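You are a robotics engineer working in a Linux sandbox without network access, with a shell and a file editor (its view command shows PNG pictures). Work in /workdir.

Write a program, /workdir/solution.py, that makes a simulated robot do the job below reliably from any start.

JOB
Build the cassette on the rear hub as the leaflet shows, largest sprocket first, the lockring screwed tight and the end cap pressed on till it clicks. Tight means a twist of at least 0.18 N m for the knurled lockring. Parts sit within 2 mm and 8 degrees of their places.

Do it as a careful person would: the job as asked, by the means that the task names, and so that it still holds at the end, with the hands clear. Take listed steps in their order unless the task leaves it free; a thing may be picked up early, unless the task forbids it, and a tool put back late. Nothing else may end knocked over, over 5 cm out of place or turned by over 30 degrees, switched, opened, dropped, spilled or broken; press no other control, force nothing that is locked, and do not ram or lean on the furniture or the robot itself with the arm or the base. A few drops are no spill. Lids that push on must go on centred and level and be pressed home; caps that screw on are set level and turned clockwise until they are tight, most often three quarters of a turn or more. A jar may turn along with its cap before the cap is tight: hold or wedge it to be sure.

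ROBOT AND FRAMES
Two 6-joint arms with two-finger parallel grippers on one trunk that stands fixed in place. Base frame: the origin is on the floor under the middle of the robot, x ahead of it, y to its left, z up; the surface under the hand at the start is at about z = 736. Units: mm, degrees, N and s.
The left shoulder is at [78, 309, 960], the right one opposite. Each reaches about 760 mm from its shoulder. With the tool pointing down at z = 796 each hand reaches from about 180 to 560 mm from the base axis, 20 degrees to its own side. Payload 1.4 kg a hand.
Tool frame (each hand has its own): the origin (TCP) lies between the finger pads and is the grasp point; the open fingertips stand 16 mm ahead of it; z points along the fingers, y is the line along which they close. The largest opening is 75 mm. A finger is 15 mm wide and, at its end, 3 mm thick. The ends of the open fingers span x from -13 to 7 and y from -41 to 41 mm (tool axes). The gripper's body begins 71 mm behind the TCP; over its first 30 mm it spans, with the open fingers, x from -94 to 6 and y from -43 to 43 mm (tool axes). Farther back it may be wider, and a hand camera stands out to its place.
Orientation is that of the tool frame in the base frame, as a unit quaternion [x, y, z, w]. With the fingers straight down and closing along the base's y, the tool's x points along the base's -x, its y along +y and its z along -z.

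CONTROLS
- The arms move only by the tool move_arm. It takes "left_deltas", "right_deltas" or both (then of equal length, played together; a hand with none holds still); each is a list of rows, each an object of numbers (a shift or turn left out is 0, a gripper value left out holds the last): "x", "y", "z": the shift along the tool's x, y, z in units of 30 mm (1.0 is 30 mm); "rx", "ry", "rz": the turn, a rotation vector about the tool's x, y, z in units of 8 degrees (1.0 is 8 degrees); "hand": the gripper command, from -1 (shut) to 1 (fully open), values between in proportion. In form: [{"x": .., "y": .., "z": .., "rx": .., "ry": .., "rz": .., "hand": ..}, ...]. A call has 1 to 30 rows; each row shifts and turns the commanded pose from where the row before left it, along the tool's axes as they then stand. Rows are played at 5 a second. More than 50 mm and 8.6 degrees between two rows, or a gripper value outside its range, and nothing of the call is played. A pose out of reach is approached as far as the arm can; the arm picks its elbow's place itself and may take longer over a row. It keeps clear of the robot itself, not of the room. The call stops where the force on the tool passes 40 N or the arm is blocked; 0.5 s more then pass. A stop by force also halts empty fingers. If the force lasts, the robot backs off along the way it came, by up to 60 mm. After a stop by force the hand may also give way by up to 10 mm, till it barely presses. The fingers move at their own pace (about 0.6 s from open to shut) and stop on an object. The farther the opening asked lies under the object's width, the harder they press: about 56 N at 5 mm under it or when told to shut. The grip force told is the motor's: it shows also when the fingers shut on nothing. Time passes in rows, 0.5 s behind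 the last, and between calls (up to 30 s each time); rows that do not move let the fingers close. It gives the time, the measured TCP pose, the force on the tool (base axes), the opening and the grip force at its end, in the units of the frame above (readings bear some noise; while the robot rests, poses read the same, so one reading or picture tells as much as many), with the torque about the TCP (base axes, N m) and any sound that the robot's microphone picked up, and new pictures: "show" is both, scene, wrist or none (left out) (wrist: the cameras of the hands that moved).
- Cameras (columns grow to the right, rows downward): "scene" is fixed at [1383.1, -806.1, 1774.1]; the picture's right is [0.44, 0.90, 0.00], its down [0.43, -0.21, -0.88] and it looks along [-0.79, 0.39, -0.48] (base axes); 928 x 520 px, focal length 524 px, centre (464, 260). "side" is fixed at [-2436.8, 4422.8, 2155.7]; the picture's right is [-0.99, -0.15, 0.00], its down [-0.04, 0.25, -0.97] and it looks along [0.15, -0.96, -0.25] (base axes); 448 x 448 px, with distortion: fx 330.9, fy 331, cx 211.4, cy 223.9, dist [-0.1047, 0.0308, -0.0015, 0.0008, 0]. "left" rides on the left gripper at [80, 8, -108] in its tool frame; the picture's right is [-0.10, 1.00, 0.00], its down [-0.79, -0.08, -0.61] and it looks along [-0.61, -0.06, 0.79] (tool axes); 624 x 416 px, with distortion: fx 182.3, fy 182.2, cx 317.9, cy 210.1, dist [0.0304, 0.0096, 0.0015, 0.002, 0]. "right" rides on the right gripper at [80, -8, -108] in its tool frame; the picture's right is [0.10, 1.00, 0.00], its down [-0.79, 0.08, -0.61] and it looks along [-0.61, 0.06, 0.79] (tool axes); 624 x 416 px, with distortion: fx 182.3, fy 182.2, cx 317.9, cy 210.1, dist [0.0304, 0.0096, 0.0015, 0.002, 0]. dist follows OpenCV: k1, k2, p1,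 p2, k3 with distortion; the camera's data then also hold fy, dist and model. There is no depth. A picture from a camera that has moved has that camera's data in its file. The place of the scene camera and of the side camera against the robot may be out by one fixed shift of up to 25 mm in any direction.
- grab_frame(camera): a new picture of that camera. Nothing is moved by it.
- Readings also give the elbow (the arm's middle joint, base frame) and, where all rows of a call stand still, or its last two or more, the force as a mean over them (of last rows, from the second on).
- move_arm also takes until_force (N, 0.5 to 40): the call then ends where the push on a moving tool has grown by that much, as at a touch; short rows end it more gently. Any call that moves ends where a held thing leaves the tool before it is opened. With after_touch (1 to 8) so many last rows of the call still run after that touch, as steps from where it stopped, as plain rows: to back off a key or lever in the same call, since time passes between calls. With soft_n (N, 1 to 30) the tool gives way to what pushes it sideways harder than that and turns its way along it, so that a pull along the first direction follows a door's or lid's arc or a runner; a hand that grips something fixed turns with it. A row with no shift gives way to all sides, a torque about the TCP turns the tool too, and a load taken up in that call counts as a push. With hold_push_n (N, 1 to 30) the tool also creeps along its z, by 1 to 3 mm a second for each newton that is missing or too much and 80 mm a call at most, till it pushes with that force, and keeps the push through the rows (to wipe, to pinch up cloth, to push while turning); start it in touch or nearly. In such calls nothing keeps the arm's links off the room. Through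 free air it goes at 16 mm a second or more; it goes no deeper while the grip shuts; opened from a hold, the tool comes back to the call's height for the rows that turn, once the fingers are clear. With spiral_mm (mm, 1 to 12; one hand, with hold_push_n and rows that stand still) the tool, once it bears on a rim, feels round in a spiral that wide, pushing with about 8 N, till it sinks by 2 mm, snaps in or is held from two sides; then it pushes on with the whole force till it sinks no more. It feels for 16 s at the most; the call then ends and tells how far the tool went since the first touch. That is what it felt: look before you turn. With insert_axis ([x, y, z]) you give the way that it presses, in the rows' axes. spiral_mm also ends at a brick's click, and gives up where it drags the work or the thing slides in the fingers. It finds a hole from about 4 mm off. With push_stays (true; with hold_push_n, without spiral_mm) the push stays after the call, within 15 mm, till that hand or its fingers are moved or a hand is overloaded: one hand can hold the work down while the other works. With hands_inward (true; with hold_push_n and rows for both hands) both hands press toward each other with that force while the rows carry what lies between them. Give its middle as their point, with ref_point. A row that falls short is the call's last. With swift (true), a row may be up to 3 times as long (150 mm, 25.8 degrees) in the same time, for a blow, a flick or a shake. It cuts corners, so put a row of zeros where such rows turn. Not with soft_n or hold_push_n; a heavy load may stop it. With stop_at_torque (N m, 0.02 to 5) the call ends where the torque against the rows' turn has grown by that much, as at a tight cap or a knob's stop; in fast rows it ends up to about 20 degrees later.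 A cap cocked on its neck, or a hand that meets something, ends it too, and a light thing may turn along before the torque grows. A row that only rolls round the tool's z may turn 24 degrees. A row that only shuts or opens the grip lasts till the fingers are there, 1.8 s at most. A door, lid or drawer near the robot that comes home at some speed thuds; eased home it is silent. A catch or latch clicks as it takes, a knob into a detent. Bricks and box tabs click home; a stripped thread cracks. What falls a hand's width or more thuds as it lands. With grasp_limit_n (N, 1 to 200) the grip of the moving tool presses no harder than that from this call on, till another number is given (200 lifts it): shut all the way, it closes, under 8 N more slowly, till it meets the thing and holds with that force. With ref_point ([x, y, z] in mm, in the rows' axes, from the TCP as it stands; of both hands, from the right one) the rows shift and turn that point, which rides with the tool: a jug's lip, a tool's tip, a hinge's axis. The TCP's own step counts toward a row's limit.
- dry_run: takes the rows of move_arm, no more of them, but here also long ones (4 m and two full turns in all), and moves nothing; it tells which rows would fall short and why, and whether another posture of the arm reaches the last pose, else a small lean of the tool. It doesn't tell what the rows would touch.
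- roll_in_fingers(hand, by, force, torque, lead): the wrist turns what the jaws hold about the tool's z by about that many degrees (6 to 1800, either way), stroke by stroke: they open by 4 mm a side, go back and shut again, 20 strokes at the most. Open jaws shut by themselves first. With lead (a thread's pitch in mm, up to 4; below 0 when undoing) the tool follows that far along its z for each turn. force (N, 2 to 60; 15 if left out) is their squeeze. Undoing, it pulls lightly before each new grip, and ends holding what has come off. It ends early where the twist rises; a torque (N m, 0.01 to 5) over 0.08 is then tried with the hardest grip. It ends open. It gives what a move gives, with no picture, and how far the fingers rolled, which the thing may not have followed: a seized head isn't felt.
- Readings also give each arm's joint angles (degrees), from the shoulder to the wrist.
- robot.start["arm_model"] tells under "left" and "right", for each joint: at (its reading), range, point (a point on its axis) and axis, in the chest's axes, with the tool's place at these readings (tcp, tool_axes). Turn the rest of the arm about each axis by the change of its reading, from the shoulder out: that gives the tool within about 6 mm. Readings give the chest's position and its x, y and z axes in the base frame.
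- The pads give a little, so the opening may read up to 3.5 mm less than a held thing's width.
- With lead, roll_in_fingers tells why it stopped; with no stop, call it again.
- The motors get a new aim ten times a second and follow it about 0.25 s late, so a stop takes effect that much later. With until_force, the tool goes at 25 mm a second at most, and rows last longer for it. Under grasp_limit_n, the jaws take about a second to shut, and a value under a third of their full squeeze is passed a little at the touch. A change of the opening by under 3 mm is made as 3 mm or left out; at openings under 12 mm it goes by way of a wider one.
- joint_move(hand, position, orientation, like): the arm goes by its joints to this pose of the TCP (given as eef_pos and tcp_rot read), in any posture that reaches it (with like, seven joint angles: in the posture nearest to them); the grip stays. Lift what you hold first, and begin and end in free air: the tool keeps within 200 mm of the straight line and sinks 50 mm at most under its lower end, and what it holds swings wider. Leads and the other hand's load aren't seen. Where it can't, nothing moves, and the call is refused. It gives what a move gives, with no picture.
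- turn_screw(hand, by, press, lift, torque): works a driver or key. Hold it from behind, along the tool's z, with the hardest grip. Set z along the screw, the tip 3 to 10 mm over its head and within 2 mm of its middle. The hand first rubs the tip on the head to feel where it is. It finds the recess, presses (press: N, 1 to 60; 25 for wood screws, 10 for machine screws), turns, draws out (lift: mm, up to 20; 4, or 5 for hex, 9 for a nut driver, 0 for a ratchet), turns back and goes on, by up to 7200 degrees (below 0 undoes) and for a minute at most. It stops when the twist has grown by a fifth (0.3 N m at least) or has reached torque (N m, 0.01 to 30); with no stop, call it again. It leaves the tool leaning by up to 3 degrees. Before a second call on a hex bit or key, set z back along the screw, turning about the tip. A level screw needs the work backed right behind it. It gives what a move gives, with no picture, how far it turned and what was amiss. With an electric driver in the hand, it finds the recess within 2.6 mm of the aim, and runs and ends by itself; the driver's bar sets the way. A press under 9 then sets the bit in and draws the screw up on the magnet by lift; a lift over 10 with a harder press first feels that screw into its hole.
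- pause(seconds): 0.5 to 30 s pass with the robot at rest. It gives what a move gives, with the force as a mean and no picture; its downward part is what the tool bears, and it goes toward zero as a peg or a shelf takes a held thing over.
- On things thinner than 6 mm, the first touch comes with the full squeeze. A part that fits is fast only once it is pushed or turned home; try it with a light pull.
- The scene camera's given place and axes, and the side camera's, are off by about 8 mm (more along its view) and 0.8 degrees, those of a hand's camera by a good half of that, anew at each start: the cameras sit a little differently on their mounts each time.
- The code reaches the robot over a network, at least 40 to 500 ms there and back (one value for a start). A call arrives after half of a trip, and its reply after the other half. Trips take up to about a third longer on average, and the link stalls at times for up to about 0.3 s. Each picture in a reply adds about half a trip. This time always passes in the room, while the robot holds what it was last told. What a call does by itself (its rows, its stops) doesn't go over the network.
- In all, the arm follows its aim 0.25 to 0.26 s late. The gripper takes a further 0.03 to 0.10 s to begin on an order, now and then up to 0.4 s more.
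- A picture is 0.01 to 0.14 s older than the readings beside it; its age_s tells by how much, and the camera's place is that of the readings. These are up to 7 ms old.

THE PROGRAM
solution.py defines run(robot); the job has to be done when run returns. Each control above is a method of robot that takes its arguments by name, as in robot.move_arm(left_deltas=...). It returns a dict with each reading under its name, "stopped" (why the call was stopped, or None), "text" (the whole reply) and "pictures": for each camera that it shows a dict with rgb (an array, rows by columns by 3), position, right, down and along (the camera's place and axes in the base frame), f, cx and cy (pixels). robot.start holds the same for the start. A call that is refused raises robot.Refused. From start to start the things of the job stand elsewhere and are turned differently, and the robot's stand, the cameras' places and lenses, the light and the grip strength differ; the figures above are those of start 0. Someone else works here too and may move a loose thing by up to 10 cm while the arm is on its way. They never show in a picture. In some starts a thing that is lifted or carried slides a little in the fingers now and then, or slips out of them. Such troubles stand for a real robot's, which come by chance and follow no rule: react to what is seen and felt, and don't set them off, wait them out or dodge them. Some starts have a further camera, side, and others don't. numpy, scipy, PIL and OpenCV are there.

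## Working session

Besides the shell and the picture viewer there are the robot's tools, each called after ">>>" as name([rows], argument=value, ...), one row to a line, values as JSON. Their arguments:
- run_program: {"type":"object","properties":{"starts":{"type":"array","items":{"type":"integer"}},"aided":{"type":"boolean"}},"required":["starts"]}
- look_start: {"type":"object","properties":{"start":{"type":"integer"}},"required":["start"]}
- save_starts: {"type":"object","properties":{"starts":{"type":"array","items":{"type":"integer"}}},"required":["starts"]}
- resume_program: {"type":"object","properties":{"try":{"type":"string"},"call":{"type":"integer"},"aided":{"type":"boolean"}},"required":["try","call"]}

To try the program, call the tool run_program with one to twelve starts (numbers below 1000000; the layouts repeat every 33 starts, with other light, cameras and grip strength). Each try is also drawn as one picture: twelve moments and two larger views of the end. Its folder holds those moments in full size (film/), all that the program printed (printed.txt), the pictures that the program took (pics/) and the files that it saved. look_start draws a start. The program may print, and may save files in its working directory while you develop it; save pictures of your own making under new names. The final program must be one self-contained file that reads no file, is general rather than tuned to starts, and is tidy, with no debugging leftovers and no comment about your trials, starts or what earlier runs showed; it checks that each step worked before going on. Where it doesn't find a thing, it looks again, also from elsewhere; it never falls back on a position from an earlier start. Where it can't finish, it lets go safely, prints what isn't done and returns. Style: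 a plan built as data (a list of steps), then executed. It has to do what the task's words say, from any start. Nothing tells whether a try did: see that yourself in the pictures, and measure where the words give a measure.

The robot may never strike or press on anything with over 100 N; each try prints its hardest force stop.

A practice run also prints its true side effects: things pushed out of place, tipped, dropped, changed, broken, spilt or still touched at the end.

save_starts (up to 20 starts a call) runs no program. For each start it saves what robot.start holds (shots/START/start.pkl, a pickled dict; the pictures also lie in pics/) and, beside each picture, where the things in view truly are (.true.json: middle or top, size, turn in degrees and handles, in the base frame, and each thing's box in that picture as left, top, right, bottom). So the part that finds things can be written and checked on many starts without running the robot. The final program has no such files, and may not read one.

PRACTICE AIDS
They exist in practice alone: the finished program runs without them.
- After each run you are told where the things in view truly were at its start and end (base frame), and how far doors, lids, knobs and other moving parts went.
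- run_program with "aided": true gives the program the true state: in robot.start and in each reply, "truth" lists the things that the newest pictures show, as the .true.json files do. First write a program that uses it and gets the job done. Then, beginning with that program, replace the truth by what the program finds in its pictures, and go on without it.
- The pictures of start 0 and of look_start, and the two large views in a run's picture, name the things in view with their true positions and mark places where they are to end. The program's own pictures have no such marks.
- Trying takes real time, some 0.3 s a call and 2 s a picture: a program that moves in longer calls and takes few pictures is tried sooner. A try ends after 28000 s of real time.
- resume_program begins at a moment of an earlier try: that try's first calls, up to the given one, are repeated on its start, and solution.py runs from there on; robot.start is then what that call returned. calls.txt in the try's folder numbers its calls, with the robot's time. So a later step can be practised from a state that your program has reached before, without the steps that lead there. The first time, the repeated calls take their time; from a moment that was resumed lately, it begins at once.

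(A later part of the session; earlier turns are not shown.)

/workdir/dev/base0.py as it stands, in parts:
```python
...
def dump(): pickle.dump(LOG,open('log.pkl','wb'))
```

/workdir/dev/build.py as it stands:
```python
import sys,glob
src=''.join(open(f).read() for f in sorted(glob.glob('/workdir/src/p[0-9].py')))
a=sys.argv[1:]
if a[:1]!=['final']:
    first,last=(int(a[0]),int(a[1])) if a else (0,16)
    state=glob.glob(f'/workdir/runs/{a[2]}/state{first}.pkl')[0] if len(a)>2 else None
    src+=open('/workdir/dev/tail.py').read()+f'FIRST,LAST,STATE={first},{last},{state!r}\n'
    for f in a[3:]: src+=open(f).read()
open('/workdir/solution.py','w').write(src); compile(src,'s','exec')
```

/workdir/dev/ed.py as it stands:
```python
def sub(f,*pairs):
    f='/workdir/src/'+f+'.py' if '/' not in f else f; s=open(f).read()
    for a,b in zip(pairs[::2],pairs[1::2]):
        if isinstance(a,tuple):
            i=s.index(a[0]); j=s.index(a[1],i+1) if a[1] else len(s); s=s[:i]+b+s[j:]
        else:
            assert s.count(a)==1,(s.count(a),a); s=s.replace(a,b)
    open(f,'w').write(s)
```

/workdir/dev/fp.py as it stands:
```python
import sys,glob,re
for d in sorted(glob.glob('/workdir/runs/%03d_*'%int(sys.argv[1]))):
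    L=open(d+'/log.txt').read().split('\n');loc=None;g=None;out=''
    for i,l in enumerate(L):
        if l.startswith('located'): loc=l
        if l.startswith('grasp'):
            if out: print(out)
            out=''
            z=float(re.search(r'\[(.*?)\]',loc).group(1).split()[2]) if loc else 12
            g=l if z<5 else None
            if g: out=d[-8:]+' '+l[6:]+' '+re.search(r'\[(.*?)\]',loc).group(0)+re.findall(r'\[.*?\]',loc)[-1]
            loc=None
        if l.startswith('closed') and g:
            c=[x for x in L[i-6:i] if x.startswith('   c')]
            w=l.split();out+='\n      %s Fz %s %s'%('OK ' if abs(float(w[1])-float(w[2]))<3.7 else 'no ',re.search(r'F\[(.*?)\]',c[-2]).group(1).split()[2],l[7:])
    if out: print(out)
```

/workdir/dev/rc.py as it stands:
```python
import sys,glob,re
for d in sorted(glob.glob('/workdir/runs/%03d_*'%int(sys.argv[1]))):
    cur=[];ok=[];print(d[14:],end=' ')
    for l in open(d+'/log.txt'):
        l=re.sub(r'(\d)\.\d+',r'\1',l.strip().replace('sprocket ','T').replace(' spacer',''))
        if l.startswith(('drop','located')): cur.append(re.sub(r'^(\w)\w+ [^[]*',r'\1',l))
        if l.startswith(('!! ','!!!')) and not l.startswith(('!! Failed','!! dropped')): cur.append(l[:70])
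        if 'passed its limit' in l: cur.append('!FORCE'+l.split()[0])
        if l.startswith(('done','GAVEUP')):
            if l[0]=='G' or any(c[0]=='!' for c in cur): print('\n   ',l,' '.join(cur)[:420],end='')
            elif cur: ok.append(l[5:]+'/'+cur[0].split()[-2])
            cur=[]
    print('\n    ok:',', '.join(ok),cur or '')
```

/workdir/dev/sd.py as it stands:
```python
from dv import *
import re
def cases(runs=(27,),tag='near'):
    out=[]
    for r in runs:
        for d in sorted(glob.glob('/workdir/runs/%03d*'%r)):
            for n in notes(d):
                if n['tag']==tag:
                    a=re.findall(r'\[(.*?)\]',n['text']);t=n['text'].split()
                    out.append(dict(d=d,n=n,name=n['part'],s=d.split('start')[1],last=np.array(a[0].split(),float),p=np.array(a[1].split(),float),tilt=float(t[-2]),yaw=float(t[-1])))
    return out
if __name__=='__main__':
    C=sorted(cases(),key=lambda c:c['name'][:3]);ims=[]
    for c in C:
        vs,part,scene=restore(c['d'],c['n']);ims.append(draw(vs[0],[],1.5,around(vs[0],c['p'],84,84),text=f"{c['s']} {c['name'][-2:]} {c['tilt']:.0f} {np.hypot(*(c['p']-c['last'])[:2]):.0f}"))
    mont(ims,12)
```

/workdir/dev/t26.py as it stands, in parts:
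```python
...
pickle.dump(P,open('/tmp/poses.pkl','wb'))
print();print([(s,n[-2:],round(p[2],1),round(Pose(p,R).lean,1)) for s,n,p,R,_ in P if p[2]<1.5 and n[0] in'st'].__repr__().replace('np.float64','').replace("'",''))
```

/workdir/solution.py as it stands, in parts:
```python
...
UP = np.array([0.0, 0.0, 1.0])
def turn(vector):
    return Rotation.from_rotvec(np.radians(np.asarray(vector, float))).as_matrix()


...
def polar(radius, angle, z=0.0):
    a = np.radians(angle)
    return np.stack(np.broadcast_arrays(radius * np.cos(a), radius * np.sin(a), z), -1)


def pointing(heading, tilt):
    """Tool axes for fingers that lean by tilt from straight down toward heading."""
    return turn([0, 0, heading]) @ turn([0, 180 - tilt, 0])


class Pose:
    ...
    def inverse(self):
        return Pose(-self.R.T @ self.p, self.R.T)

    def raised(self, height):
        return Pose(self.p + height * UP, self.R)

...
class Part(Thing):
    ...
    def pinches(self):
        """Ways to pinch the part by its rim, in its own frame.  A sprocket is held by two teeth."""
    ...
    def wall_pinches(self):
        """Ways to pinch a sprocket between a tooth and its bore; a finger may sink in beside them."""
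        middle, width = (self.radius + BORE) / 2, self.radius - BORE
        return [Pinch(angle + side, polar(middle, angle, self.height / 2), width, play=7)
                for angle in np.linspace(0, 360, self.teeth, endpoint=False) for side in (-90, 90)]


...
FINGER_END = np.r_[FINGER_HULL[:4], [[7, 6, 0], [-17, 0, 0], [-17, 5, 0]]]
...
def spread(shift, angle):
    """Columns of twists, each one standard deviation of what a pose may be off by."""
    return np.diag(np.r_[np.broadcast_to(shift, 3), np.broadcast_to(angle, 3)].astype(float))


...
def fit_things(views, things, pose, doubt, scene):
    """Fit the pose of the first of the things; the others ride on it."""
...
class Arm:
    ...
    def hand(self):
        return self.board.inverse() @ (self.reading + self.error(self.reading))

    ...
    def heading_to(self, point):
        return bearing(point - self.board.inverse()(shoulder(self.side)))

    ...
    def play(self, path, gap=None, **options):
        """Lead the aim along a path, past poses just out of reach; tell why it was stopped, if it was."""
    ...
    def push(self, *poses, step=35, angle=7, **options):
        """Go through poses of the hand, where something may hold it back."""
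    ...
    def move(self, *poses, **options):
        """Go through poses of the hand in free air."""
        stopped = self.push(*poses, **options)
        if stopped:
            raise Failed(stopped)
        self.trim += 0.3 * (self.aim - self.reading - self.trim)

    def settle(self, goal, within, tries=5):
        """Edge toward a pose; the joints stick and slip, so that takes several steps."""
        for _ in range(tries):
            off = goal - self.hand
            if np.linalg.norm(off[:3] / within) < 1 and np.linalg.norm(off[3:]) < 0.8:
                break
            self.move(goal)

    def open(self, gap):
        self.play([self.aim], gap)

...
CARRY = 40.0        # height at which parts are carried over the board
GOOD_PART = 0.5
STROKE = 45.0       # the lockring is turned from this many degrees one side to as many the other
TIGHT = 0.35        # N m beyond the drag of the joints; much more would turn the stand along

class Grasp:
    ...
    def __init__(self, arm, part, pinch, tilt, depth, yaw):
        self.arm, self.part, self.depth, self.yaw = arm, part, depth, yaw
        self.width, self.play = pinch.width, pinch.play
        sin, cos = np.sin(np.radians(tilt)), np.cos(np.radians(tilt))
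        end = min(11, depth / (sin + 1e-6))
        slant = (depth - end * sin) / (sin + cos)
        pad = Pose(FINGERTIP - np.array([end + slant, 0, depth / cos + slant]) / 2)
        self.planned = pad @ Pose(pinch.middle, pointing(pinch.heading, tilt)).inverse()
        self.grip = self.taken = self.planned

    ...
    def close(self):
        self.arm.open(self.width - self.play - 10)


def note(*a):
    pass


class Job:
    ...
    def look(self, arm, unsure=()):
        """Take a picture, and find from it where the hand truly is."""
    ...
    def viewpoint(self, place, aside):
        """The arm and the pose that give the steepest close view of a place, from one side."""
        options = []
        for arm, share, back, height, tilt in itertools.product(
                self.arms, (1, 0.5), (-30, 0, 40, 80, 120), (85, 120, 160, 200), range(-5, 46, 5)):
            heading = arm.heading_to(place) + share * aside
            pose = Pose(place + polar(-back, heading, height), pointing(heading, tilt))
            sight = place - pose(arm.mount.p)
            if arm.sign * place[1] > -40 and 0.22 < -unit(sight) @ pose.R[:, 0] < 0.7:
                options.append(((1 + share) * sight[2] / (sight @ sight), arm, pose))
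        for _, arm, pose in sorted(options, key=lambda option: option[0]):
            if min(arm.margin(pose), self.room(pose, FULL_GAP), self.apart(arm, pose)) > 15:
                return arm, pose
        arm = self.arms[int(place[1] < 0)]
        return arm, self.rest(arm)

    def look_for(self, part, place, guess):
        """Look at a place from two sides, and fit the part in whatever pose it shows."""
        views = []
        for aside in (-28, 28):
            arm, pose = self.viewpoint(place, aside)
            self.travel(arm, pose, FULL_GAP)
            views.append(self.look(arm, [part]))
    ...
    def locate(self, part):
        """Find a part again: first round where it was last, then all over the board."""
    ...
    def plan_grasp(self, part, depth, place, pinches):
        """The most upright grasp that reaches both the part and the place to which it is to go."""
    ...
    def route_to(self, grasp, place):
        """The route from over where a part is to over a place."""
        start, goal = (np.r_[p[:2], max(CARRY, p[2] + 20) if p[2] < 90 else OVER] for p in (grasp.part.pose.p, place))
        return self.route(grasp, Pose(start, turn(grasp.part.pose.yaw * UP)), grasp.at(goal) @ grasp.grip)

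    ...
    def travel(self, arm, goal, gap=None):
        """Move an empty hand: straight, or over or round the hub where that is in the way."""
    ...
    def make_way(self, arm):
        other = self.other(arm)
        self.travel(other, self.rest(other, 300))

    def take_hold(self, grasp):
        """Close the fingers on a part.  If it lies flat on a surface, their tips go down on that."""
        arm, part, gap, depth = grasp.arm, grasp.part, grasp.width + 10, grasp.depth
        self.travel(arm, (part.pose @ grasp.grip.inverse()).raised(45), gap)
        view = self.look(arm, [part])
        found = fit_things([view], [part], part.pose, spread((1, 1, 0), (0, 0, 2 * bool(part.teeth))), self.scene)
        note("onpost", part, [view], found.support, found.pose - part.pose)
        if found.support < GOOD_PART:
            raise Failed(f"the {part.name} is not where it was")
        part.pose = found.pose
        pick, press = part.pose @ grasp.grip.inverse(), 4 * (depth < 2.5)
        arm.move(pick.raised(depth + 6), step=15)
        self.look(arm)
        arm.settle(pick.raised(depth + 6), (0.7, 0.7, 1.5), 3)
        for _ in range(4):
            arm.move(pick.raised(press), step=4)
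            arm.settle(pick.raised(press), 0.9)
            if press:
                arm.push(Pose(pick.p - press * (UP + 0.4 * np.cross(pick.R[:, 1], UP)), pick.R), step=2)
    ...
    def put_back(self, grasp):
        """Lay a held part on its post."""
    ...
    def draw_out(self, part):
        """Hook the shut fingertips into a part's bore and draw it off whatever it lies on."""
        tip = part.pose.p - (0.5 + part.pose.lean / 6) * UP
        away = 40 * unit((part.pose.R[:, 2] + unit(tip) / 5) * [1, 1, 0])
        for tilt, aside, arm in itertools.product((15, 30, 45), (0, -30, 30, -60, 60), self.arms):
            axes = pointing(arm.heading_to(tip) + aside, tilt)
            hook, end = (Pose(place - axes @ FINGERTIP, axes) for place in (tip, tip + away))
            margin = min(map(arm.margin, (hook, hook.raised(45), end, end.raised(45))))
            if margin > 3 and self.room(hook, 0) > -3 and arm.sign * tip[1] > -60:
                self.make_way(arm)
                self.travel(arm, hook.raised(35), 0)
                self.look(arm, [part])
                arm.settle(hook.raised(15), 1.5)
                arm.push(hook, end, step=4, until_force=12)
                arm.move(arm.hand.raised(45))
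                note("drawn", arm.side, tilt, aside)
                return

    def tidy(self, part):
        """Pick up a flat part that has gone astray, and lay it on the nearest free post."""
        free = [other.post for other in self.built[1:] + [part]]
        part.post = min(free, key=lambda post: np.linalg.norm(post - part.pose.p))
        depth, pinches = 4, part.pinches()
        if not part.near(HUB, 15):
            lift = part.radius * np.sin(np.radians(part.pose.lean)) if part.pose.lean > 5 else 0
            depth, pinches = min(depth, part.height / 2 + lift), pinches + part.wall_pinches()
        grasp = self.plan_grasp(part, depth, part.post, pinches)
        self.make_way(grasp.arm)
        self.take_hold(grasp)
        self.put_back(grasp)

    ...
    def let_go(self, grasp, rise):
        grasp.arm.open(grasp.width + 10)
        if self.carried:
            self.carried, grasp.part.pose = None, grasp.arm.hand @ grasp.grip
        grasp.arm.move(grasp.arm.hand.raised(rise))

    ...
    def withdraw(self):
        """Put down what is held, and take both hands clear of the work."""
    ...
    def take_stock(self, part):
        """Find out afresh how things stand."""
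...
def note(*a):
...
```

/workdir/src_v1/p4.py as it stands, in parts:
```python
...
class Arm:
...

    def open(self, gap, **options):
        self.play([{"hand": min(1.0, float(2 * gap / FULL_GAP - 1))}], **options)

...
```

```bash
cd /workdir/dev; python rc.py 31 | cut -c1-640; grep -h -c drawn ../runs/031*/log.txt
```

```text
031_start13 
    GAVEUP T17 d[3 109 -0] 180 86 l[3 108 0] 0 true [3 109 -0] 180 86 !! the T17 could not be gripped l[7 90 0] 0 true [8 90 -0] 180 80 !! the T17 could not be gripped l[3 82 0] 1 true [3 81 -0] 180 76 !! stopped in row 3 (left hand): the held thing left the tool; the com l[0 78 0] 1 true [0 78 -0] 180 81 !! stopped in row 3 (left hand): the held thing left the tool; the com l[1 79 0] 0 true [1 78 -0] 180 76 !! stopped in row 3 (le
    done thin 1 d[-100 -24 -0] 180 -70 l[-101 -12 0] 0 true [-100 -24 -0] 180 -70 !! the thin 1 could not be gripped l[-69 4 -0] 0 true [-69 -4 -0] 180 -10 l[-109 -103 11] 3 true [-104 -116 11] 180 -14
    done T16 d[-83 -2 -0] 180 -92 l[-81 7 0] 0 true [-83 -2 -0] 180 -92 !FORCEc680 l[-109 -103 12] 4 true [-104 -114 13] 175 -138
    done thin 2 d[-1 -4 112] 180 -8 l[-59 -9 6] 18 true [-104 -194 11] 0 -90 !! the thin 2 could not be gripped l[-103 0 0] 0 true [-104 -194 11] 0 -90 l[-108 -102 11] 6 true [-104 -194 11] 0 -90
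    ok: thick/0, T15/21, thin 3/0 
031_start24 
    done thick d[28 -76 10] 31 -68 l[27 -77 12] 30 true [28 -76 10] 31 -68 l[-8 -193 12] 2 true [-8 -194 12] 4 -138 !! the hub is not where it was l[-58 -185 12] 0 true [-11 -195 12] 0 -119
    done T14 d[-10 104 -0] 180 160 l[-1 109 0] 0 true [-10 104 -0] 180 160 !! the T14 could not be gripped l[-6 113 0] 0 true [-15 107 -0] 180 149 l[-89 132 12] 0 true [-100 110 12] 180 147
    ok: T17/0, thin 1/0, T16/0, thin 2/0, T15/21, thin 3/0 
031_start39 
    GAVEUP thin 2 d[-68 20 0] 180 32 l[-68 21 -0] 1 true [-68 20 0] 180 32 !! OutOfReach('no way to take the thin 2') !! no way to take the thin 2 l[-68 21 -0] 0 true [-68 20 0] 180 32 !! OutOfReach('no way to take the thin 2') !! no way to take the thin 2 l[-68 21 0] 1 true [-68 20 0] 180 32 !! OutOfReach('no way to take the thin 2') !! no way to take the thin 2 l[-68 21 0] 1 true [-68 20 0] 180 32 !! OutOfReach('no way to take the t
    GAVEUP thin 3 d[20 -46 20] 0 -60 l[19 -46 19] 3 true [20 -46 20] 0 -60 !! OutOfReach('no way to take the thin 3') !! no way to take the thin 3 l[19 -46 19] 3 true [20 -46 20] 0 -60 !! OutOfReach('no way to take the thin 3') !! no way to take the thin 3 l[19 -46 19] 3 true [20 -46 20] 0 -60 !! OutOfReach('no way to take the thin 3') !! no way to take the thin 3 l[19 -46 19] 4 true [20 -46 20] 0 -60 !! OutOfReach('no way to take the
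    ok: thick/33, T17/21, thin 1/0, T16/22, T14/22 
0
0
0
```

```bash
cd /workdir/dev; python fp.py 31 | cut -c1-100 | grep -A4 "sprocket" | grep -v -E "^--|spacer| 41.00" | sed 's/^ *//' | head -70; grep -B4 -A1 "c680 " ../runs/031_start13/log.txt | cut -c1-170
```

```text
_start13 sprocket 17 left tilt 25 [3.6 108.4 0.4][3.4 109.0 -0.0]
no  Fz 7.3 4.90 20.94 0.10 [3.6 -1.5 1.2 -0.5 -1.1 -0.0]
no  Fz 9.1 3.80 20.94 0.00 [-2.6 -6.6 1.1 -1.4 0.2 -1.0]
no  Fz 9.7 3.50 20.94 0.50 [-0.6 -3.8 0.9 -1.0 -0.4 -0.2]
no  Fz 8.3 4.90 20.94 0.60 [0.3 -3.6 1.1 -1.2 -0.6 0.2]
_start13 sprocket 17 left tilt 25 [7.9 90.9 0.3][8.1 90.4 -0.0]
no  Fz 4.7 3.20 20.94 0.00 [4.2 -1.0 1.2 -0.5 -0.9 0.0]
no  Fz 6.8 4.30 20.94 0.00 [3.9 -3.3 1.2 -0.9 -1.1 -0.2]
no  Fz 4.3 4.30 20.94 0.30 [0.9 -3.1 1.2 -1.0 -0.7 -0.1]
no  Fz 5.6 4.60 20.94 0.10 [1.9 -0.9 1.3 -0.5 -0.8 -0.0]
_start13 sprocket 17 left tilt 25 [3.7 82.0 0.2][3.8 81.9 -0.0]
no  Fz 6.2 16.70 20.94 58.00 [-0.5 -1.0 -0.6 -0.4 -0.3 0.2]
_start13 sprocket 17 left tilt 25 [0.0 78.8 0.1][0.1 78.6 -0.0]
no  Fz 7.9 16.20 20.94 57.80 [-0.1 0.7 -0.3 0.2 -0.3 0.2]
_start13 sprocket 17 left tilt 25 [1.0 79.0 0.3][1.0 78.7 -0.0]
no  Fz 8.8 17.00 20.94 57.80 [0.1 -0.9 -0.4 -0.1 -0.2 0.2]
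_start13 sprocket 17 left tilt 35 [-0.8 79.1 0.2][-1.8 76.4 -0.0]
no  Fz 7.5 16.70 20.94 58.30 [0.9 -1.4 -0.3 -0.2 -0.8 0.2]
_start13 sprocket 16 right tilt 5 [-81.9 7.1 0.1][-83.2 -2.9 -0.0]
no  Fz 8.1 1.90 18.93 0.00 [1.1 2.5 2.5 0.4 0.0 -0.3]
OK  Fz 11.1 17.80 18.93 57.60 [-2.1 -1.2 0.1 0.1 -0.2 0.3]
_start24 sprocket 17 left tilt 30 [-3.0 112.7 0.4][-12.2 107.6 -0.0]
OK  Fz 11.6 19.00 20.94 54.90 [0.4 -1.5 0.2 -0.2 -0.6 -0.1]
_start24 sprocket 16 left tilt 5 [-5.4 109.5 0.4][-14.0 104.4 -0.0]
OK  Fz 7.7 17.40 18.93 55.00 [-1.2 1.1 0.5 0.3 -0.2 -0.1]
_start24 sprocket 14 left tilt 10 [-1.3 109.8 0.5][-10.0 104.8 -0.0]
no  Fz 9.2 0.00 14.92 42.60 [0.6 0.8 2.2 0.5 -0.4 -0.2]
no  Fz 11.4 0.00 14.92 42.50 [0.8 1.0 2.1 0.4 -0.7 -0.5]
no  Fz 9.2 0.00 14.92 42.30 [0.9 1.3 2.2 0.4 -0.7 -0.2]
no  Fz 9.1 0.00 14.92 42.60 [-1.4 2.7 2.2 0.4 -0.3 0.3]
_start24 sprocket 14 left tilt 5 [-6.6 113.3 0.5][-15.2 107.3 -0.0]
no  Fz 5.9 0.00 14.92 42.20 [2.4 -0.6 2.2 -0.5 -1.2 -0.2]
no  Fz 3.8 0.00 14.92 41.80 [4.1 -0.0 2.1 -0.3 -1.4 0.2]
OK  Fz 9.4 13.10 14.92 55.20 [-1.3 1.0 0.3 0.1 -0.1 0.1]
_start39 sprocket 15 left tilt 15 [-68.7 21.1 -0.1][-68.3 20.0 0.4]
OK  Fz 1.9 62.10 64.49 53.70 [1.1 0.4 -0.4 0.1 -0.1 0.1]
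   c676 t840 r 1r  p[399.8 -94.7 773.2] F[-0.1 0.2 0.0] M[-0.09, 0.0, 0.02] g28.9/0  
   c677 t841 r 1r  p[399.4 -94.2 773.3] F[-2.0 -1.6 1.7] M[-0.01, 0.01, 0.03] g28.9/0  
   c678 t842 r 1r  p[398.7 -94.9 773.0] F[1.7 0.2 0.8] M[0.01, 0.04, 0.0] g28.9/0  
   c679 t843 r 4r  p[398.6 -95.8 769.5] F[0.4 0.5 8.1] M[-0.01, -0.12, 0.04] g28.9/0  
   c680 t844 r 1r  p[399.6 -93.6 771.6] F[2.8 1.9 3.2] M[-0.04, 0.03, 0.03] g1.9/0 stopped in row 1 (right hand): the force on the tool passed its limit at 45 N (the read
look right #193 0.47 [0.1 1.1 0.4 -0.1 0.5 -0.2]
```

```bash
cd /workdir/runs/031_start24; n=$(grep -n -m1 "located thick" log.txt | cut -d: -f1); tail -n +$n log.txt | head -34 | cut -c1-110
```

```text
located thick spacer [27.9 -77.2 12.5] 30.04 true [28.0 -76.7 10.6] 31 -68.30
grasp thick spacer right tilt 15
   c53 t87 l 5r  p[440.1 326.4 964.4] F[-3.3 0.0 -1.7] M[0.03, -0.03, 0.06] g75.0/0  
   c54 t91 r 14r  p[547.9 -67.0 829.7] F[-5.9 -1.2 -1.2] M[-0.03, -0.01, -0.03] g50.7/0  
look right #20 0.70 [-1.6 1.9 1.0 -0.3 0.1 0.3]
onpost thick spacer (#20) 0.80 [0.2 -0.7 0.0 0.0 0.0 0.0]
   c56 t93 r 5r  p[548.1 -69.9 793.4] F[-0.9 0.9 1.4] M[-0.06, 0.05, -0.04] g50.7/0  
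look right #21 0.67 [0.0 -0.1 -0.1 0.1 0.1 -0.0]
   c58 t94 r 1r  p[548.3 -69.3 792.4] F[-0.3 0.5 0.9] M[-0.04, 0.01, -0.02] g50.7/0  
   c59 t95 r 1r  p[548.1 -69.7 791.0] F[-5.2 -0.4 0.5] M[-0.05, 0.0, 0.0] g50.7/0  
   c60 t96 r 1r  p[549.8 -68.5 791.9] F[0.1 -0.8 0.4] M[-0.06, 0.01, -0.05] g50.7/0  
   c61 t98 r 3r  p[550.0 -68.3 782.4] F[-0.9 -0.4 1.3] M[-0.05, 0.04, -0.03] g50.7/0  
   c62 t99 r 1r  p[550.0 -68.3 782.4] F[0.1 -0.7 2.1] M[-0.06, 0.06, -0.01] g50.7/0  
   c63 t100 r 1r  p[549.9 -68.1 782.4] F[1.4 0.1 1.1] M[-0.02, 0.02, 0.0] g50.7/0  
   c64 t101 r 1r  p[550.1 -68.5 782.3] F[-2.2 -0.9 0.8] M[-0.01, 0.05, -0.03] g50.7/0  
   c65 t102 r 1r  p[549.1 -69.4 781.0] F[1.3 0.4 0.6] M[-0.02, 0.06, -0.04] g50.7/0  
   c66 t103 r 1r  p[549.4 -69.4 781.0] F[-6.8 -0.8 0.6] M[0.02, 0.0, -0.06] g50.7/0  
   c67 t104 r 1r  p[549.1 -68.5 780.6] F[4.5 0.8 -0.1] M[0.0, 0.02, 0.0] g39.6/49  
look right #22 0.64 [0.7 -1.3 -0.8 -0.1 0.1 -0.0]
closed 39.60 41.00 49.20 [-0.2 -0.6 -2.0 0.0 -0.1 0.2]
   c69 t106 r 1r  p[549.5 -69.0 780.2] F[-1.4 -0.7 -1.1] M[-0.01, 0.01, -0.05] g50.7/0  
   c70 t106 r 1r  p[550.7 -68.1 782.0] F[-4.1 -0.3 0.8] M[0.01, -0.03, 0.01] g50.7/0  
   c71 t107 r 1r  p[549.9 -67.5 782.0] F[2.0 0.5 -0.7] M[-0.02, 0.0, 0.0] g50.7/0  
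   c72 t108 r 1r  p[549.0 -67.5 780.3] F[5.1 1.2 -0.5] M[0.01, 0.04, 0.0] g50.7/0  
   c73 t109 r 1r  p[549.0 -67.5 780.3] F[5.2 1.0 -0.8] M[0.01, -0.01, 0.01] g50.7/0  
   c74 t110 r 1r  p[549.1 -68.3 781.3] F[2.1 1.0 -1.2] M[-0.01, -0.01, 0.01] g50.7/0  
   c75 t111 r 1r  p[548.8 -67.8 781.2] F[-1.4 0.3 -1.7] M[0.03, -0.02, 0.03] g50.7/0  
   c76 t112 r 1r  p[549.9 -67.6 782.5] F[0.0 0.5 0.3] M[0.01, -0.04, 0.02] g39.6/50  
look right #23 0.63 [0.4 -0.9 0.0 0.1 -0.0 -0.2]
closed 39.60 41.00 49.70 [1.0 -0.6 -0.1 -0.0 -0.2 -0.3]
route [40.0 -110.0 40.0 -155.0]
   c78 t114 r 3r  p[549.5 -68.0 791.6] F[0.4 0.3 -1.1] M[0.0, 0.02, 0.0] g39.6/49  
   c79 t116 r 23r  p[547.7 -74.3 819.6] F[4.4 -5.8 3.9] M[1.08, 0.2, 0.18] g39.6/49  right hand out of reach, 
   c80 t117 r 18r  p[541.9 -74.2 818.1] F[-1.3 -7.6 2.5] M[0.95, -0.09, 0.33] g39.6/50  right hand out of reac
```

```bash
cd /workdir/dev; cat > e47.py <<'E'
from ed import sub
sub('p5','Pose(start, turn(grasp.part.pose.yaw * UP))','Pose(start, grasp.part.pose.R)',
'''        self.arm.open(self.width - self.play - 10)
''','''        """Squeeze the part; gently if only the very tips have it, or they would ride up on it."""
        self.arm.open(self.width - self.play - 10, grasp_limit_n=GENTLE if self.shallow else 200)
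''',
'''        self.width, self.play = pinch.width, pinch.play
''','''        self.width, self.play, self.shallow = pinch.width, pinch.play, depth < 2.5
''','4 * (depth < 2.5)','4 * grasp.shallow','GOOD_PART = 0.5\n','GOOD_PART = 0.5\nGENTLE = 15\n',
('        for tilt, aside, arm in itertools.product((15, 30, 45)','    def tidy'),'''        options = []
        for arm, aside, lean, toward in itertools.product(self.arms, range(-90, 91, 30), (20, 35, 50), range(0, 360, 45)):
            axes = turn(polar(lean, toward)) @ pointing(arm.heading_to(tip) + aside, 0)
            lowest = min(FINGER_END @ axes.T, key=lambda point: point[2])
            hook, end = Pose(tip - lowest, axes), Pose(tip - lowest + away, axes)
            margin = min(map(arm.margin, (hook, hook.raised(35), end, end.raised(35))))
            room = min(self.room(hook, 0), self.room(hook.raised(35), 0)) + 5
            options.append((min(margin, room, 60 + arm.sign * tip[1], 15) - lean / 10, arm, hook, end))
        clearance, arm, hook, end = max(options, key=lambda option: option[0])
        note("drawn", arm.side, clearance, hook.lean)
        if clearance > -5:
            self.make_way(arm)
            self.travel(arm, end.raised(35), 0)
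            self.look(arm, [part])
            arm.move(hook.raised(30))
            arm.settle(hook.raised(15), 1.5)
            arm.push(hook, end, step=4, until_force=12)
            arm.move(arm.hand.raised(35))

''')
sub('p4','''    def open(self, gap):
        self.play([self.aim], gap)''','''    def open(self, gap, **options):
        self.play([self.aim], gap, **options)''')
E
python e47.py; python - <<'E'
import pickle,numpy as np
P=pickle.load(open('/tmp/poses.pkl','rb'))
P+=[('39','thin spacer 2',np.array([-68,21,0.]),np.eye(3),1),('39','thin spacer 2',np.array([19,-46,20.]),np.eye(3),1),('35','thin spacer 2',np.array([16,-45,20.]),np.eye(3),1),('13','sprocket 12',np.array([0,50,20.]),np.eye(3),1),('24','thin spacer 2',np.array([66,0,0.]),np.eye(3),1)]
pickle.dump(P,open('/tmp/poses.pkl','wb'))
E
OMP_NUM_THREADS=1 python t27.py | tr '|' '\n' | grep -E "FAIL" | sed 's/np.float64//g; s/\([0-9]\.[0-9]\)[0-9]*/\1/g'
cat > x_floor.py <<'E'

def _run(robot):
    global GENTLE
    job=Job(robot);job.take_stock(job.parts['sprocket 17'])
    for name in ('sprocket 17','sprocket 14','sprocket 11'):
        part=job.parts[name];home=part.post.copy();part.post=np.array([0,120,6.])
        g=job.plan_grasp(part,4,part.post,part.pinches());job.take_hold(g);job.put_back(g);part.post=home;part.pose=Pose(part.pose.p*[1,1,0],turn(part.pose.yaw*UP))
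        for GENTLE,wall in itertools.product((10,18,30),(0,1)):
            for rep in range(2):
                try:
                    v=job.look(g.arm,[part]);f=fit_things([v],[part],part.pose,spread((3,3,0),(0,0,6)),job.scene)
                    if f.support>.55: part.pose=f.pose
                    else: job.locate(part);part.pose=Pose(part.pose.p*[1,1,0],turn(part.pose.yaw*UP))
                    note('TEST',name,GENTLE,wall,part.pose.p)
                    g=job.plan_grasp(part,part.height/2,home,part.wall_pinches() if wall else part.pinches())
                    job.take_hold(g);g.arm.move(g.arm.hand.raised(15));note('LIFT',g.holds)
                    goal=Pose([0,120,4],part.pose.R)@g.grip.inverse();g.arm.move(goal.raised(10),goal,step=10);job.let_go(g,45)
                    part.pose=Pose(part.pose.p*[1,1,0],turn(part.pose.yaw*UP))
                except Failed as e:
                    note('!!',e);job.carried=None;g.arm.open(g.width+10);g.arm.move(g.arm.hand.raised(45))
        GENTLE=18
        for _ in range(3):
            try: job.locate(part);job.tidy(part);break
            except Failed as e: note('!!',e);job.withdraw()
E
python build.py 0 16 && cat x_floor.py >> ../solution.py
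```

```text
 ('drawn', 'right', 13.0, (20.0)) 48 end cap [-54. -75.  10.] l84 45 FAIL take  0s 
 ('drawn', 'left', 13.0, (20.0)) 13 sprocket 16 [ 1. 78. 13.] l21 89 FAIL take  0s 
 ('drawn', 'left', 13.0, (20.0)) 39 sprocket 16 [59. 42. 13.] l22 -1 FAIL take  1s 
 ('drawn', 'left', 13.0, (19.9)) 89 sprocket 17 [-118.   15.    0.] l0 -31 FAIL carry 6s 
 ('drawn', 'right', 13.0, (20.0)) 21 thin spacer 6 [ 18. -49.  20.] l0 100 FAIL take  0s 
 ('drawn', 'right', 13.0, (20.0)) 48 thin spacer 5 [   5. -100.    9.] l46 21 FAIL take  1s 
 ('drawn', 'right', (-16.1), (20.0)) 89 thin spacer 6 [ -0.   1. 132.] l48 169 FAIL carry 8s 
 ('drawn', 'left', (12.3), (20.0)) 39 thin spacer 2 [-68.  21.   0.] l0 0 FAIL take  0s 
 ('drawn', 'right', (11.0), (34.9)) 39 thin spacer 2 [ 19. -46.  20.] l0 0 FAIL take  0s 
 ('drawn', 'left', (-3.0), (50.0)) 24 thin spacer 2 [66.  0.  0.] l0 0 FAIL take  0s
```

>>> run_program(starts=[13,89], aided=true)

```text
start 13: the program ran to its end; ended at 844 s after 871 calls; force stops 0; side effects: none; picture: runs/032_start13/film.png
truly, at the start (base frame, mm): thick spacer middle [477.0, -301.0, 767.0], turned -95.0 degrees; seventeen tooth sprocket middle [621.0, 174.0, 766.0], turned -64.0 degrees; thin spacer middle [390.0, -213.0, 766.0], turned -95.0 degrees; sixteen tooth sprocket middle [430.0, 190.0, 766.0], turned -87.0 degrees; thin spacer middle [383.0, -292.0, 766.0], turned -95.0 degrees; fifteen tooth sprocket middle [518.0, 92.0, 766.0], turned -110.0 degrees; thin spacer middle [376.0, -372.0, 766.0], turned -95.0 degrees; fourteen tooth sprocket middle [414.0, 11.0, 766.0], turned -133.0 degrees; thin spacer middle [470.0, -380.0, 766.0], turned -95.0 degrees; thirteen tooth sprocket middle [605.0, -6.0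, 766.0], turned -156.0 degrees; thin spacer middle [565.0, -389.0, 766.0], turned -95.0 degrees; twelve tooth sprocket middle [525.0, 182.0, 766.0], turned -179.0 degrees; thin spacer middle [572.0, -309.0, 766.0], turned -95.0 degrees; eleven tooth sprocket middle [422.0, 101.0, 766.0], turned 158.0 degrees; knurled lockring middle [484.0, -221.0, 767.0], turned -5.0 degrees; axle end cap middle [579.0, -229.0, 767.0], turned -5.0 degrees
truly, at the end (base frame, mm): thick spacer middle [477.0, -301.0, 767.0], turned -95.0 degrees; seventeen tooth sprocket middle [622.0, 174.0, 766.0], turned -71.0 degrees; thin spacer middle [390.0, -213.0, 766.0], turned -95.0 degrees; sixteen tooth sprocket middle [430.0, 190.0, 766.0], turned -87.0 degrees; thin spacer middle [383.0, -293.0, 766.0], turned -95.0 degrees; fifteen tooth sprocket middle [518.0, 92.0, 766.0], turned -110.0 degrees; thin spacer middle [376.0, -372.0, 766.0], turned -95.0 degrees; fourteen tooth sprocket middle [414.0, 11.0, 766.0], turned -155.0 degrees; thin spacer middle [470.0, -380.0, 766.0], turned -95.0 degrees; thirteen tooth sprocket middle [605.0, -6.0, 766.0], turned -156.0 degrees; thin spacer middle [565.0, -389.0, 766.0], turned -95.0 degrees; twelve tooth sprocket middle [526.0, 182.0, 766.0], turned -179.0 degrees; thin spacer middle [572.0, -309.0, 766.0], turned -95.0 degrees; eleven tooth sprocket middle [423.0, 101.0, 766.0], turned 159.0 degrees; knurled lockring middle [484.0, -221.0, 767.0], turned -5.0 degrees; axle end cap middle [579.0, -229.0, 767.0], turned -5.0 degrees

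start 89: the program ran to its end; ended at 1033 s after 919 calls; force stops 0; side effects: none; picture: runs/032_start89/film.png
truly, at the start (base frame, mm): thick spacer middle [519.0, -216.0, 775.0], turned -86.0 degrees; seventeen tooth sprocket middle [589.0, 275.0, 774.0], turned -55.0 degrees; thin spacer middle [419.0, -142.0, 775.0], turned -86.0 degrees; sixteen tooth sprocket middle [397.0, 262.0, 774.0], turned -78.0 degrees; thin spacer middle [424.0, -222.0, 775.0], turned -86.0 degrees; fifteen tooth sprocket middle [499.0, 178.0, 774.0], turned -101.0 degrees; thin spacer middle [430.0, -302.0, 775.0], turned -86.0 degrees; fourteen tooth sprocket middle [409.0, 82.0, 774.0], turned -124.0 degrees; thin spacer middle [524.0, -296.0, 775.0], turned -86.0 degrees; thirteen tooth sprocket middle [601.0, 95.0, 774.0], turned -147.0 degrees; twelve tooth sprocket middle [493.0, 268.0, 774.0], turned -170.0 degrees; thin spacer middle [614.0, -210.0, 775.0], turned -86.0 degrees; eleven tooth sprocket middle [403.0, 172.0, 774.0], turned 167.0 degrees; knurled lockring middle [514.0, -136.0, 776.0], turned 4.0 degrees; axle end cap middle [609.0, -130.0, 776.0], turned 4.0 degrees; freehub stand middle [516.0, -21.0, 842.0], turned -86.0 degrees
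truly, at the end (base frame, mm): thick spacer middle [519.0, -216.0, 775.0], turned -86.0 degrees; seventeen tooth sprocket middle [589.0, 276.0, 774.0], turned -61.0 degrees; thin spacer middle [419.0, -143.0, 775.0], turned -86.0 degrees; sixteen tooth sprocket middle [398.0, 262.0, 774.0], turned -78.0 degrees; thin spacer middle [425.0, -222.0, 775.0], turned -86.0 degrees; fifteen tooth sprocket middle [500.0, 178.0, 774.0], turned -100.0 degrees; thin spacer middle [430.0, -302.0, 775.0], turned -86.0 degrees; fourteen tooth sprocket middle [409.0, 83.0, 774.0], turned -123.0 degrees; thin spacer middle [525.0, -296.0, 775.0], turned -86.0 degrees; thirteen tooth sprocket middle [601.0, 95.0, 774.0], turned -147.0 degrees; thin spacer middle [619.0, -290.0, 775.0], turned -86.0 degrees; twelve tooth sprocket middle [493.0, 268.0, 774.0], turned -170.0 degrees; thin spacer middle [614.0, -210.0, 775.0], turned -86.0 degrees; eleven tooth sprocket middle [404.0, 174.0, 774.0], turned 169.0 degrees; knurled lockring middle [514.0, -136.0, 776.0], turned 4.0 degrees; axle end cap middle [609.0, -130.0, 776.0], turned 4.0 degrees
```

```bash
cd /workdir/dev; cat > fl.py <<'E'
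import sys,glob,collections
R=collections.defaultdict(list)
for d in sorted(glob.glob('/workdir/runs/%03d_*'%int(sys.argv[1]))):
    k=None
    for l in open(d+'/log.txt'):
        w=l.split()
        if l.startswith('TEST'): k=(w[4],w[3]);R[k].append(w[2]+':')
        elif not k: continue
        elif l.startswith('grasp'): R[k][-1]+='t'+w[-1]
        elif l.startswith('closed'): R[k][-1]+='+' if float(w[1])>max(1,float(w[2])-(10.7 if k[0]=='1' else 3.7)) else '-'
        elif l.startswith('LIFT'): R[k][-1]+='L' if w[1]=='True' else 'x';k=None
        elif l.startswith('!!'): R[k][-1]+='!'+l[-12:-1].replace(' ','_');k=None
for k in sorted(R): print('wall' if k[0]=='1' else 'rim ',k[1],*R[k])
E
python fl.py 32; grep -h '^!!' ../runs/032*/log.txt | cut -c1-100 | sort | uniq -c
```

```text
rim  10 17:t30+!easured_one 17:t30+L 14:t20+L 14:t20+L 11:t15+L 11:t15+L 17:t30+L 17:t30+L 14:t25+L 14:t25+L 11:t5+!easured_one 11:t5+!easured_one
rim  18 17:t30+---!_be_gripped 17:t30+L 14:t25+L 14:t30+L 11:t15+L 11:t15+L 17:t30+L 17:t30+L 14:t25+---!_be_gripped 14:t30+L 11:t5+L 11:t5+!easured_one
rim  30 17:t25+!easured_one 17:t25+L 14:t25+L 14:t30+L 11:t15+L 11:t15+L 17:t30+L 17:t30+L 14:t15+L 14:t15+L 11:t5+L 11:t10+L
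wall 10 17:t25+L 17:t25+L 14:t15+L 14:t15+!easured_one 11:t15+L 11:t15+L 17:t20+L 17:t20+L 14:t5+!easured_one 14:t5+!easured_one 11:t5----!_be_gripped 11:t5+!easured_one
wall 18 17:t25+L 17:t25+L 14:t15+!easured_one 14:t15+L 11:t15+L 11:t15+L 17:t20+L 17:t20+L 14:t5+!easured_one 14:t5+L 11:t5+L 11:t5+L
wall 30 17:t25+L 17:t25+L 14:t15+L 14:t15+L 11:t15+L 11:t15+L 17:t20+L 17:t20+L 14:t5+!easured_one 14:t5+L 11:t5+L 11:t5+!easured_one
     14 !! stopped in row 3 (left hand): the held thing left the tool; the commanded pose is now the measure
      1 !! the sprocket 11 could not be gripped
      1 !! the sprocket 14 could not be gripped
      1 !! the sprocket 17 could not be gripped
```

```bash
cd /workdir; ls; wc -l src/*.py; cat src/p1.py
```

```text
dev
pics
runs
shots
solution.py
src
src_v1
src_v2
src_v3
src_v4
start0
v
  111 src/p1.py
  197 src/p2.py
  287 src/p3.py
  199 src/p4.py
  679 src/p5.py
 1473 total
"""Build the cassette on the rear hub, as the leaflet shows.

Everything is planned in the board frame: its origin lies on the hub's axis on
top of the parts board, x points away from the robot and z up (mm, degrees).
The hand cameras tell where the hands and the parts truly are, by fitting edge
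models to their pictures.  While one hand works at the hub, the other watches.
"""
import itertools
import re
from collections import namedtuple

import cv2
import numpy as np
from scipy import ndimage
from scipy.optimize import least_squares
from scipy.spatial.transform import Rotation

Step = namedtuple("Step", "action part")

PLAN = [
    Step("stack", "thick spacer"),
    Step("stack", "sprocket 17"),
    Step("stack", "thin spacer 1"),
    Step("stack", "sprocket 16"),
    Step("stack", "thin spacer 2"),
    Step("stack", "sprocket 15"),
    Step("stack", "thin spacer 3"),
    Step("stack", "sprocket 14"),
    Step("stack", "thin spacer 4"),
    Step("stack", "sprocket 13"),
    Step("stack", "thin spacer 5"),
    Step("stack", "sprocket 12"),
    Step("stack", "thin spacer 6"),
    Step("stack", "sprocket 11"),
    Step("screw_on", "lockring"),
    Step("press_on", "end cap"),
]


class Failed(Exception):
    """Something did not work; the step may be tried again."""


class OutOfReach(Failed):
    """A part lies so that the fingers cannot get round it."""


# ------------------------------------------------------------------ geometry

UP = np.array([0.0, 0.0, 1.0])


def turn(vector):
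    return Rotation.from_rotvec(np.radians(np.asarray(vector, float))).as_matrix()


def unit(v):
    return v / (np.linalg.norm(v, axis=-1, keepdims=True) + 1e-12)


def wrap(angle, period=360.0):
    return (angle + period / 2) % period - period / 2


def bearing(v):
    return np.degrees(np.arctan2(v[1], v[0]))


def polar(radius, angle, z=0.0):
    a = np.radians(angle)
    return np.stack(np.broadcast_arrays(radius * np.cos(a), radius * np.sin(a), z), -1)


def pointing(heading, tilt):
    """Tool axes for fingers that lean by tilt from straight down toward heading."""
    return turn([0, 0, heading]) @ turn([0, 180 - tilt, 0])


class Pose:
    def __init__(self, p=(0, 0, 0), R=np.eye(3)):
        self.p, self.R = np.array(p, float), R

    def __matmul__(self, other):
        return Pose(self(other.p), self.R @ other.R)

    def __call__(self, points):
        return np.asarray(points) @ self.R.T + self.p

    def __sub__(self, other):
        """The shift and rotation vector that lead from the other pose to this one."""
        rotation = Rotation.from_matrix(self.R @ other.R.T).as_rotvec()
        return np.r_[self.p - other.p, np.degrees(rotation)]

    def __add__(self, twist):
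        return Pose(self.p + twist[:3], turn(twist[3:]) @ self.R)

    def inverse(self):
        return Pose(-self.R.T @ self.p, self.R.T)

    def raised(self, height):
        return Pose(self.p + height * UP, self.R)

    @property
    def yaw(self):
        return bearing((self.R[0, 0] + self.R[1, 1], self.R[1, 0] - self.R[0, 1]))

    @property
    def lean(self):
        return np.degrees(np.arccos(min(1.0, abs(self.R[2, 2]))))
```

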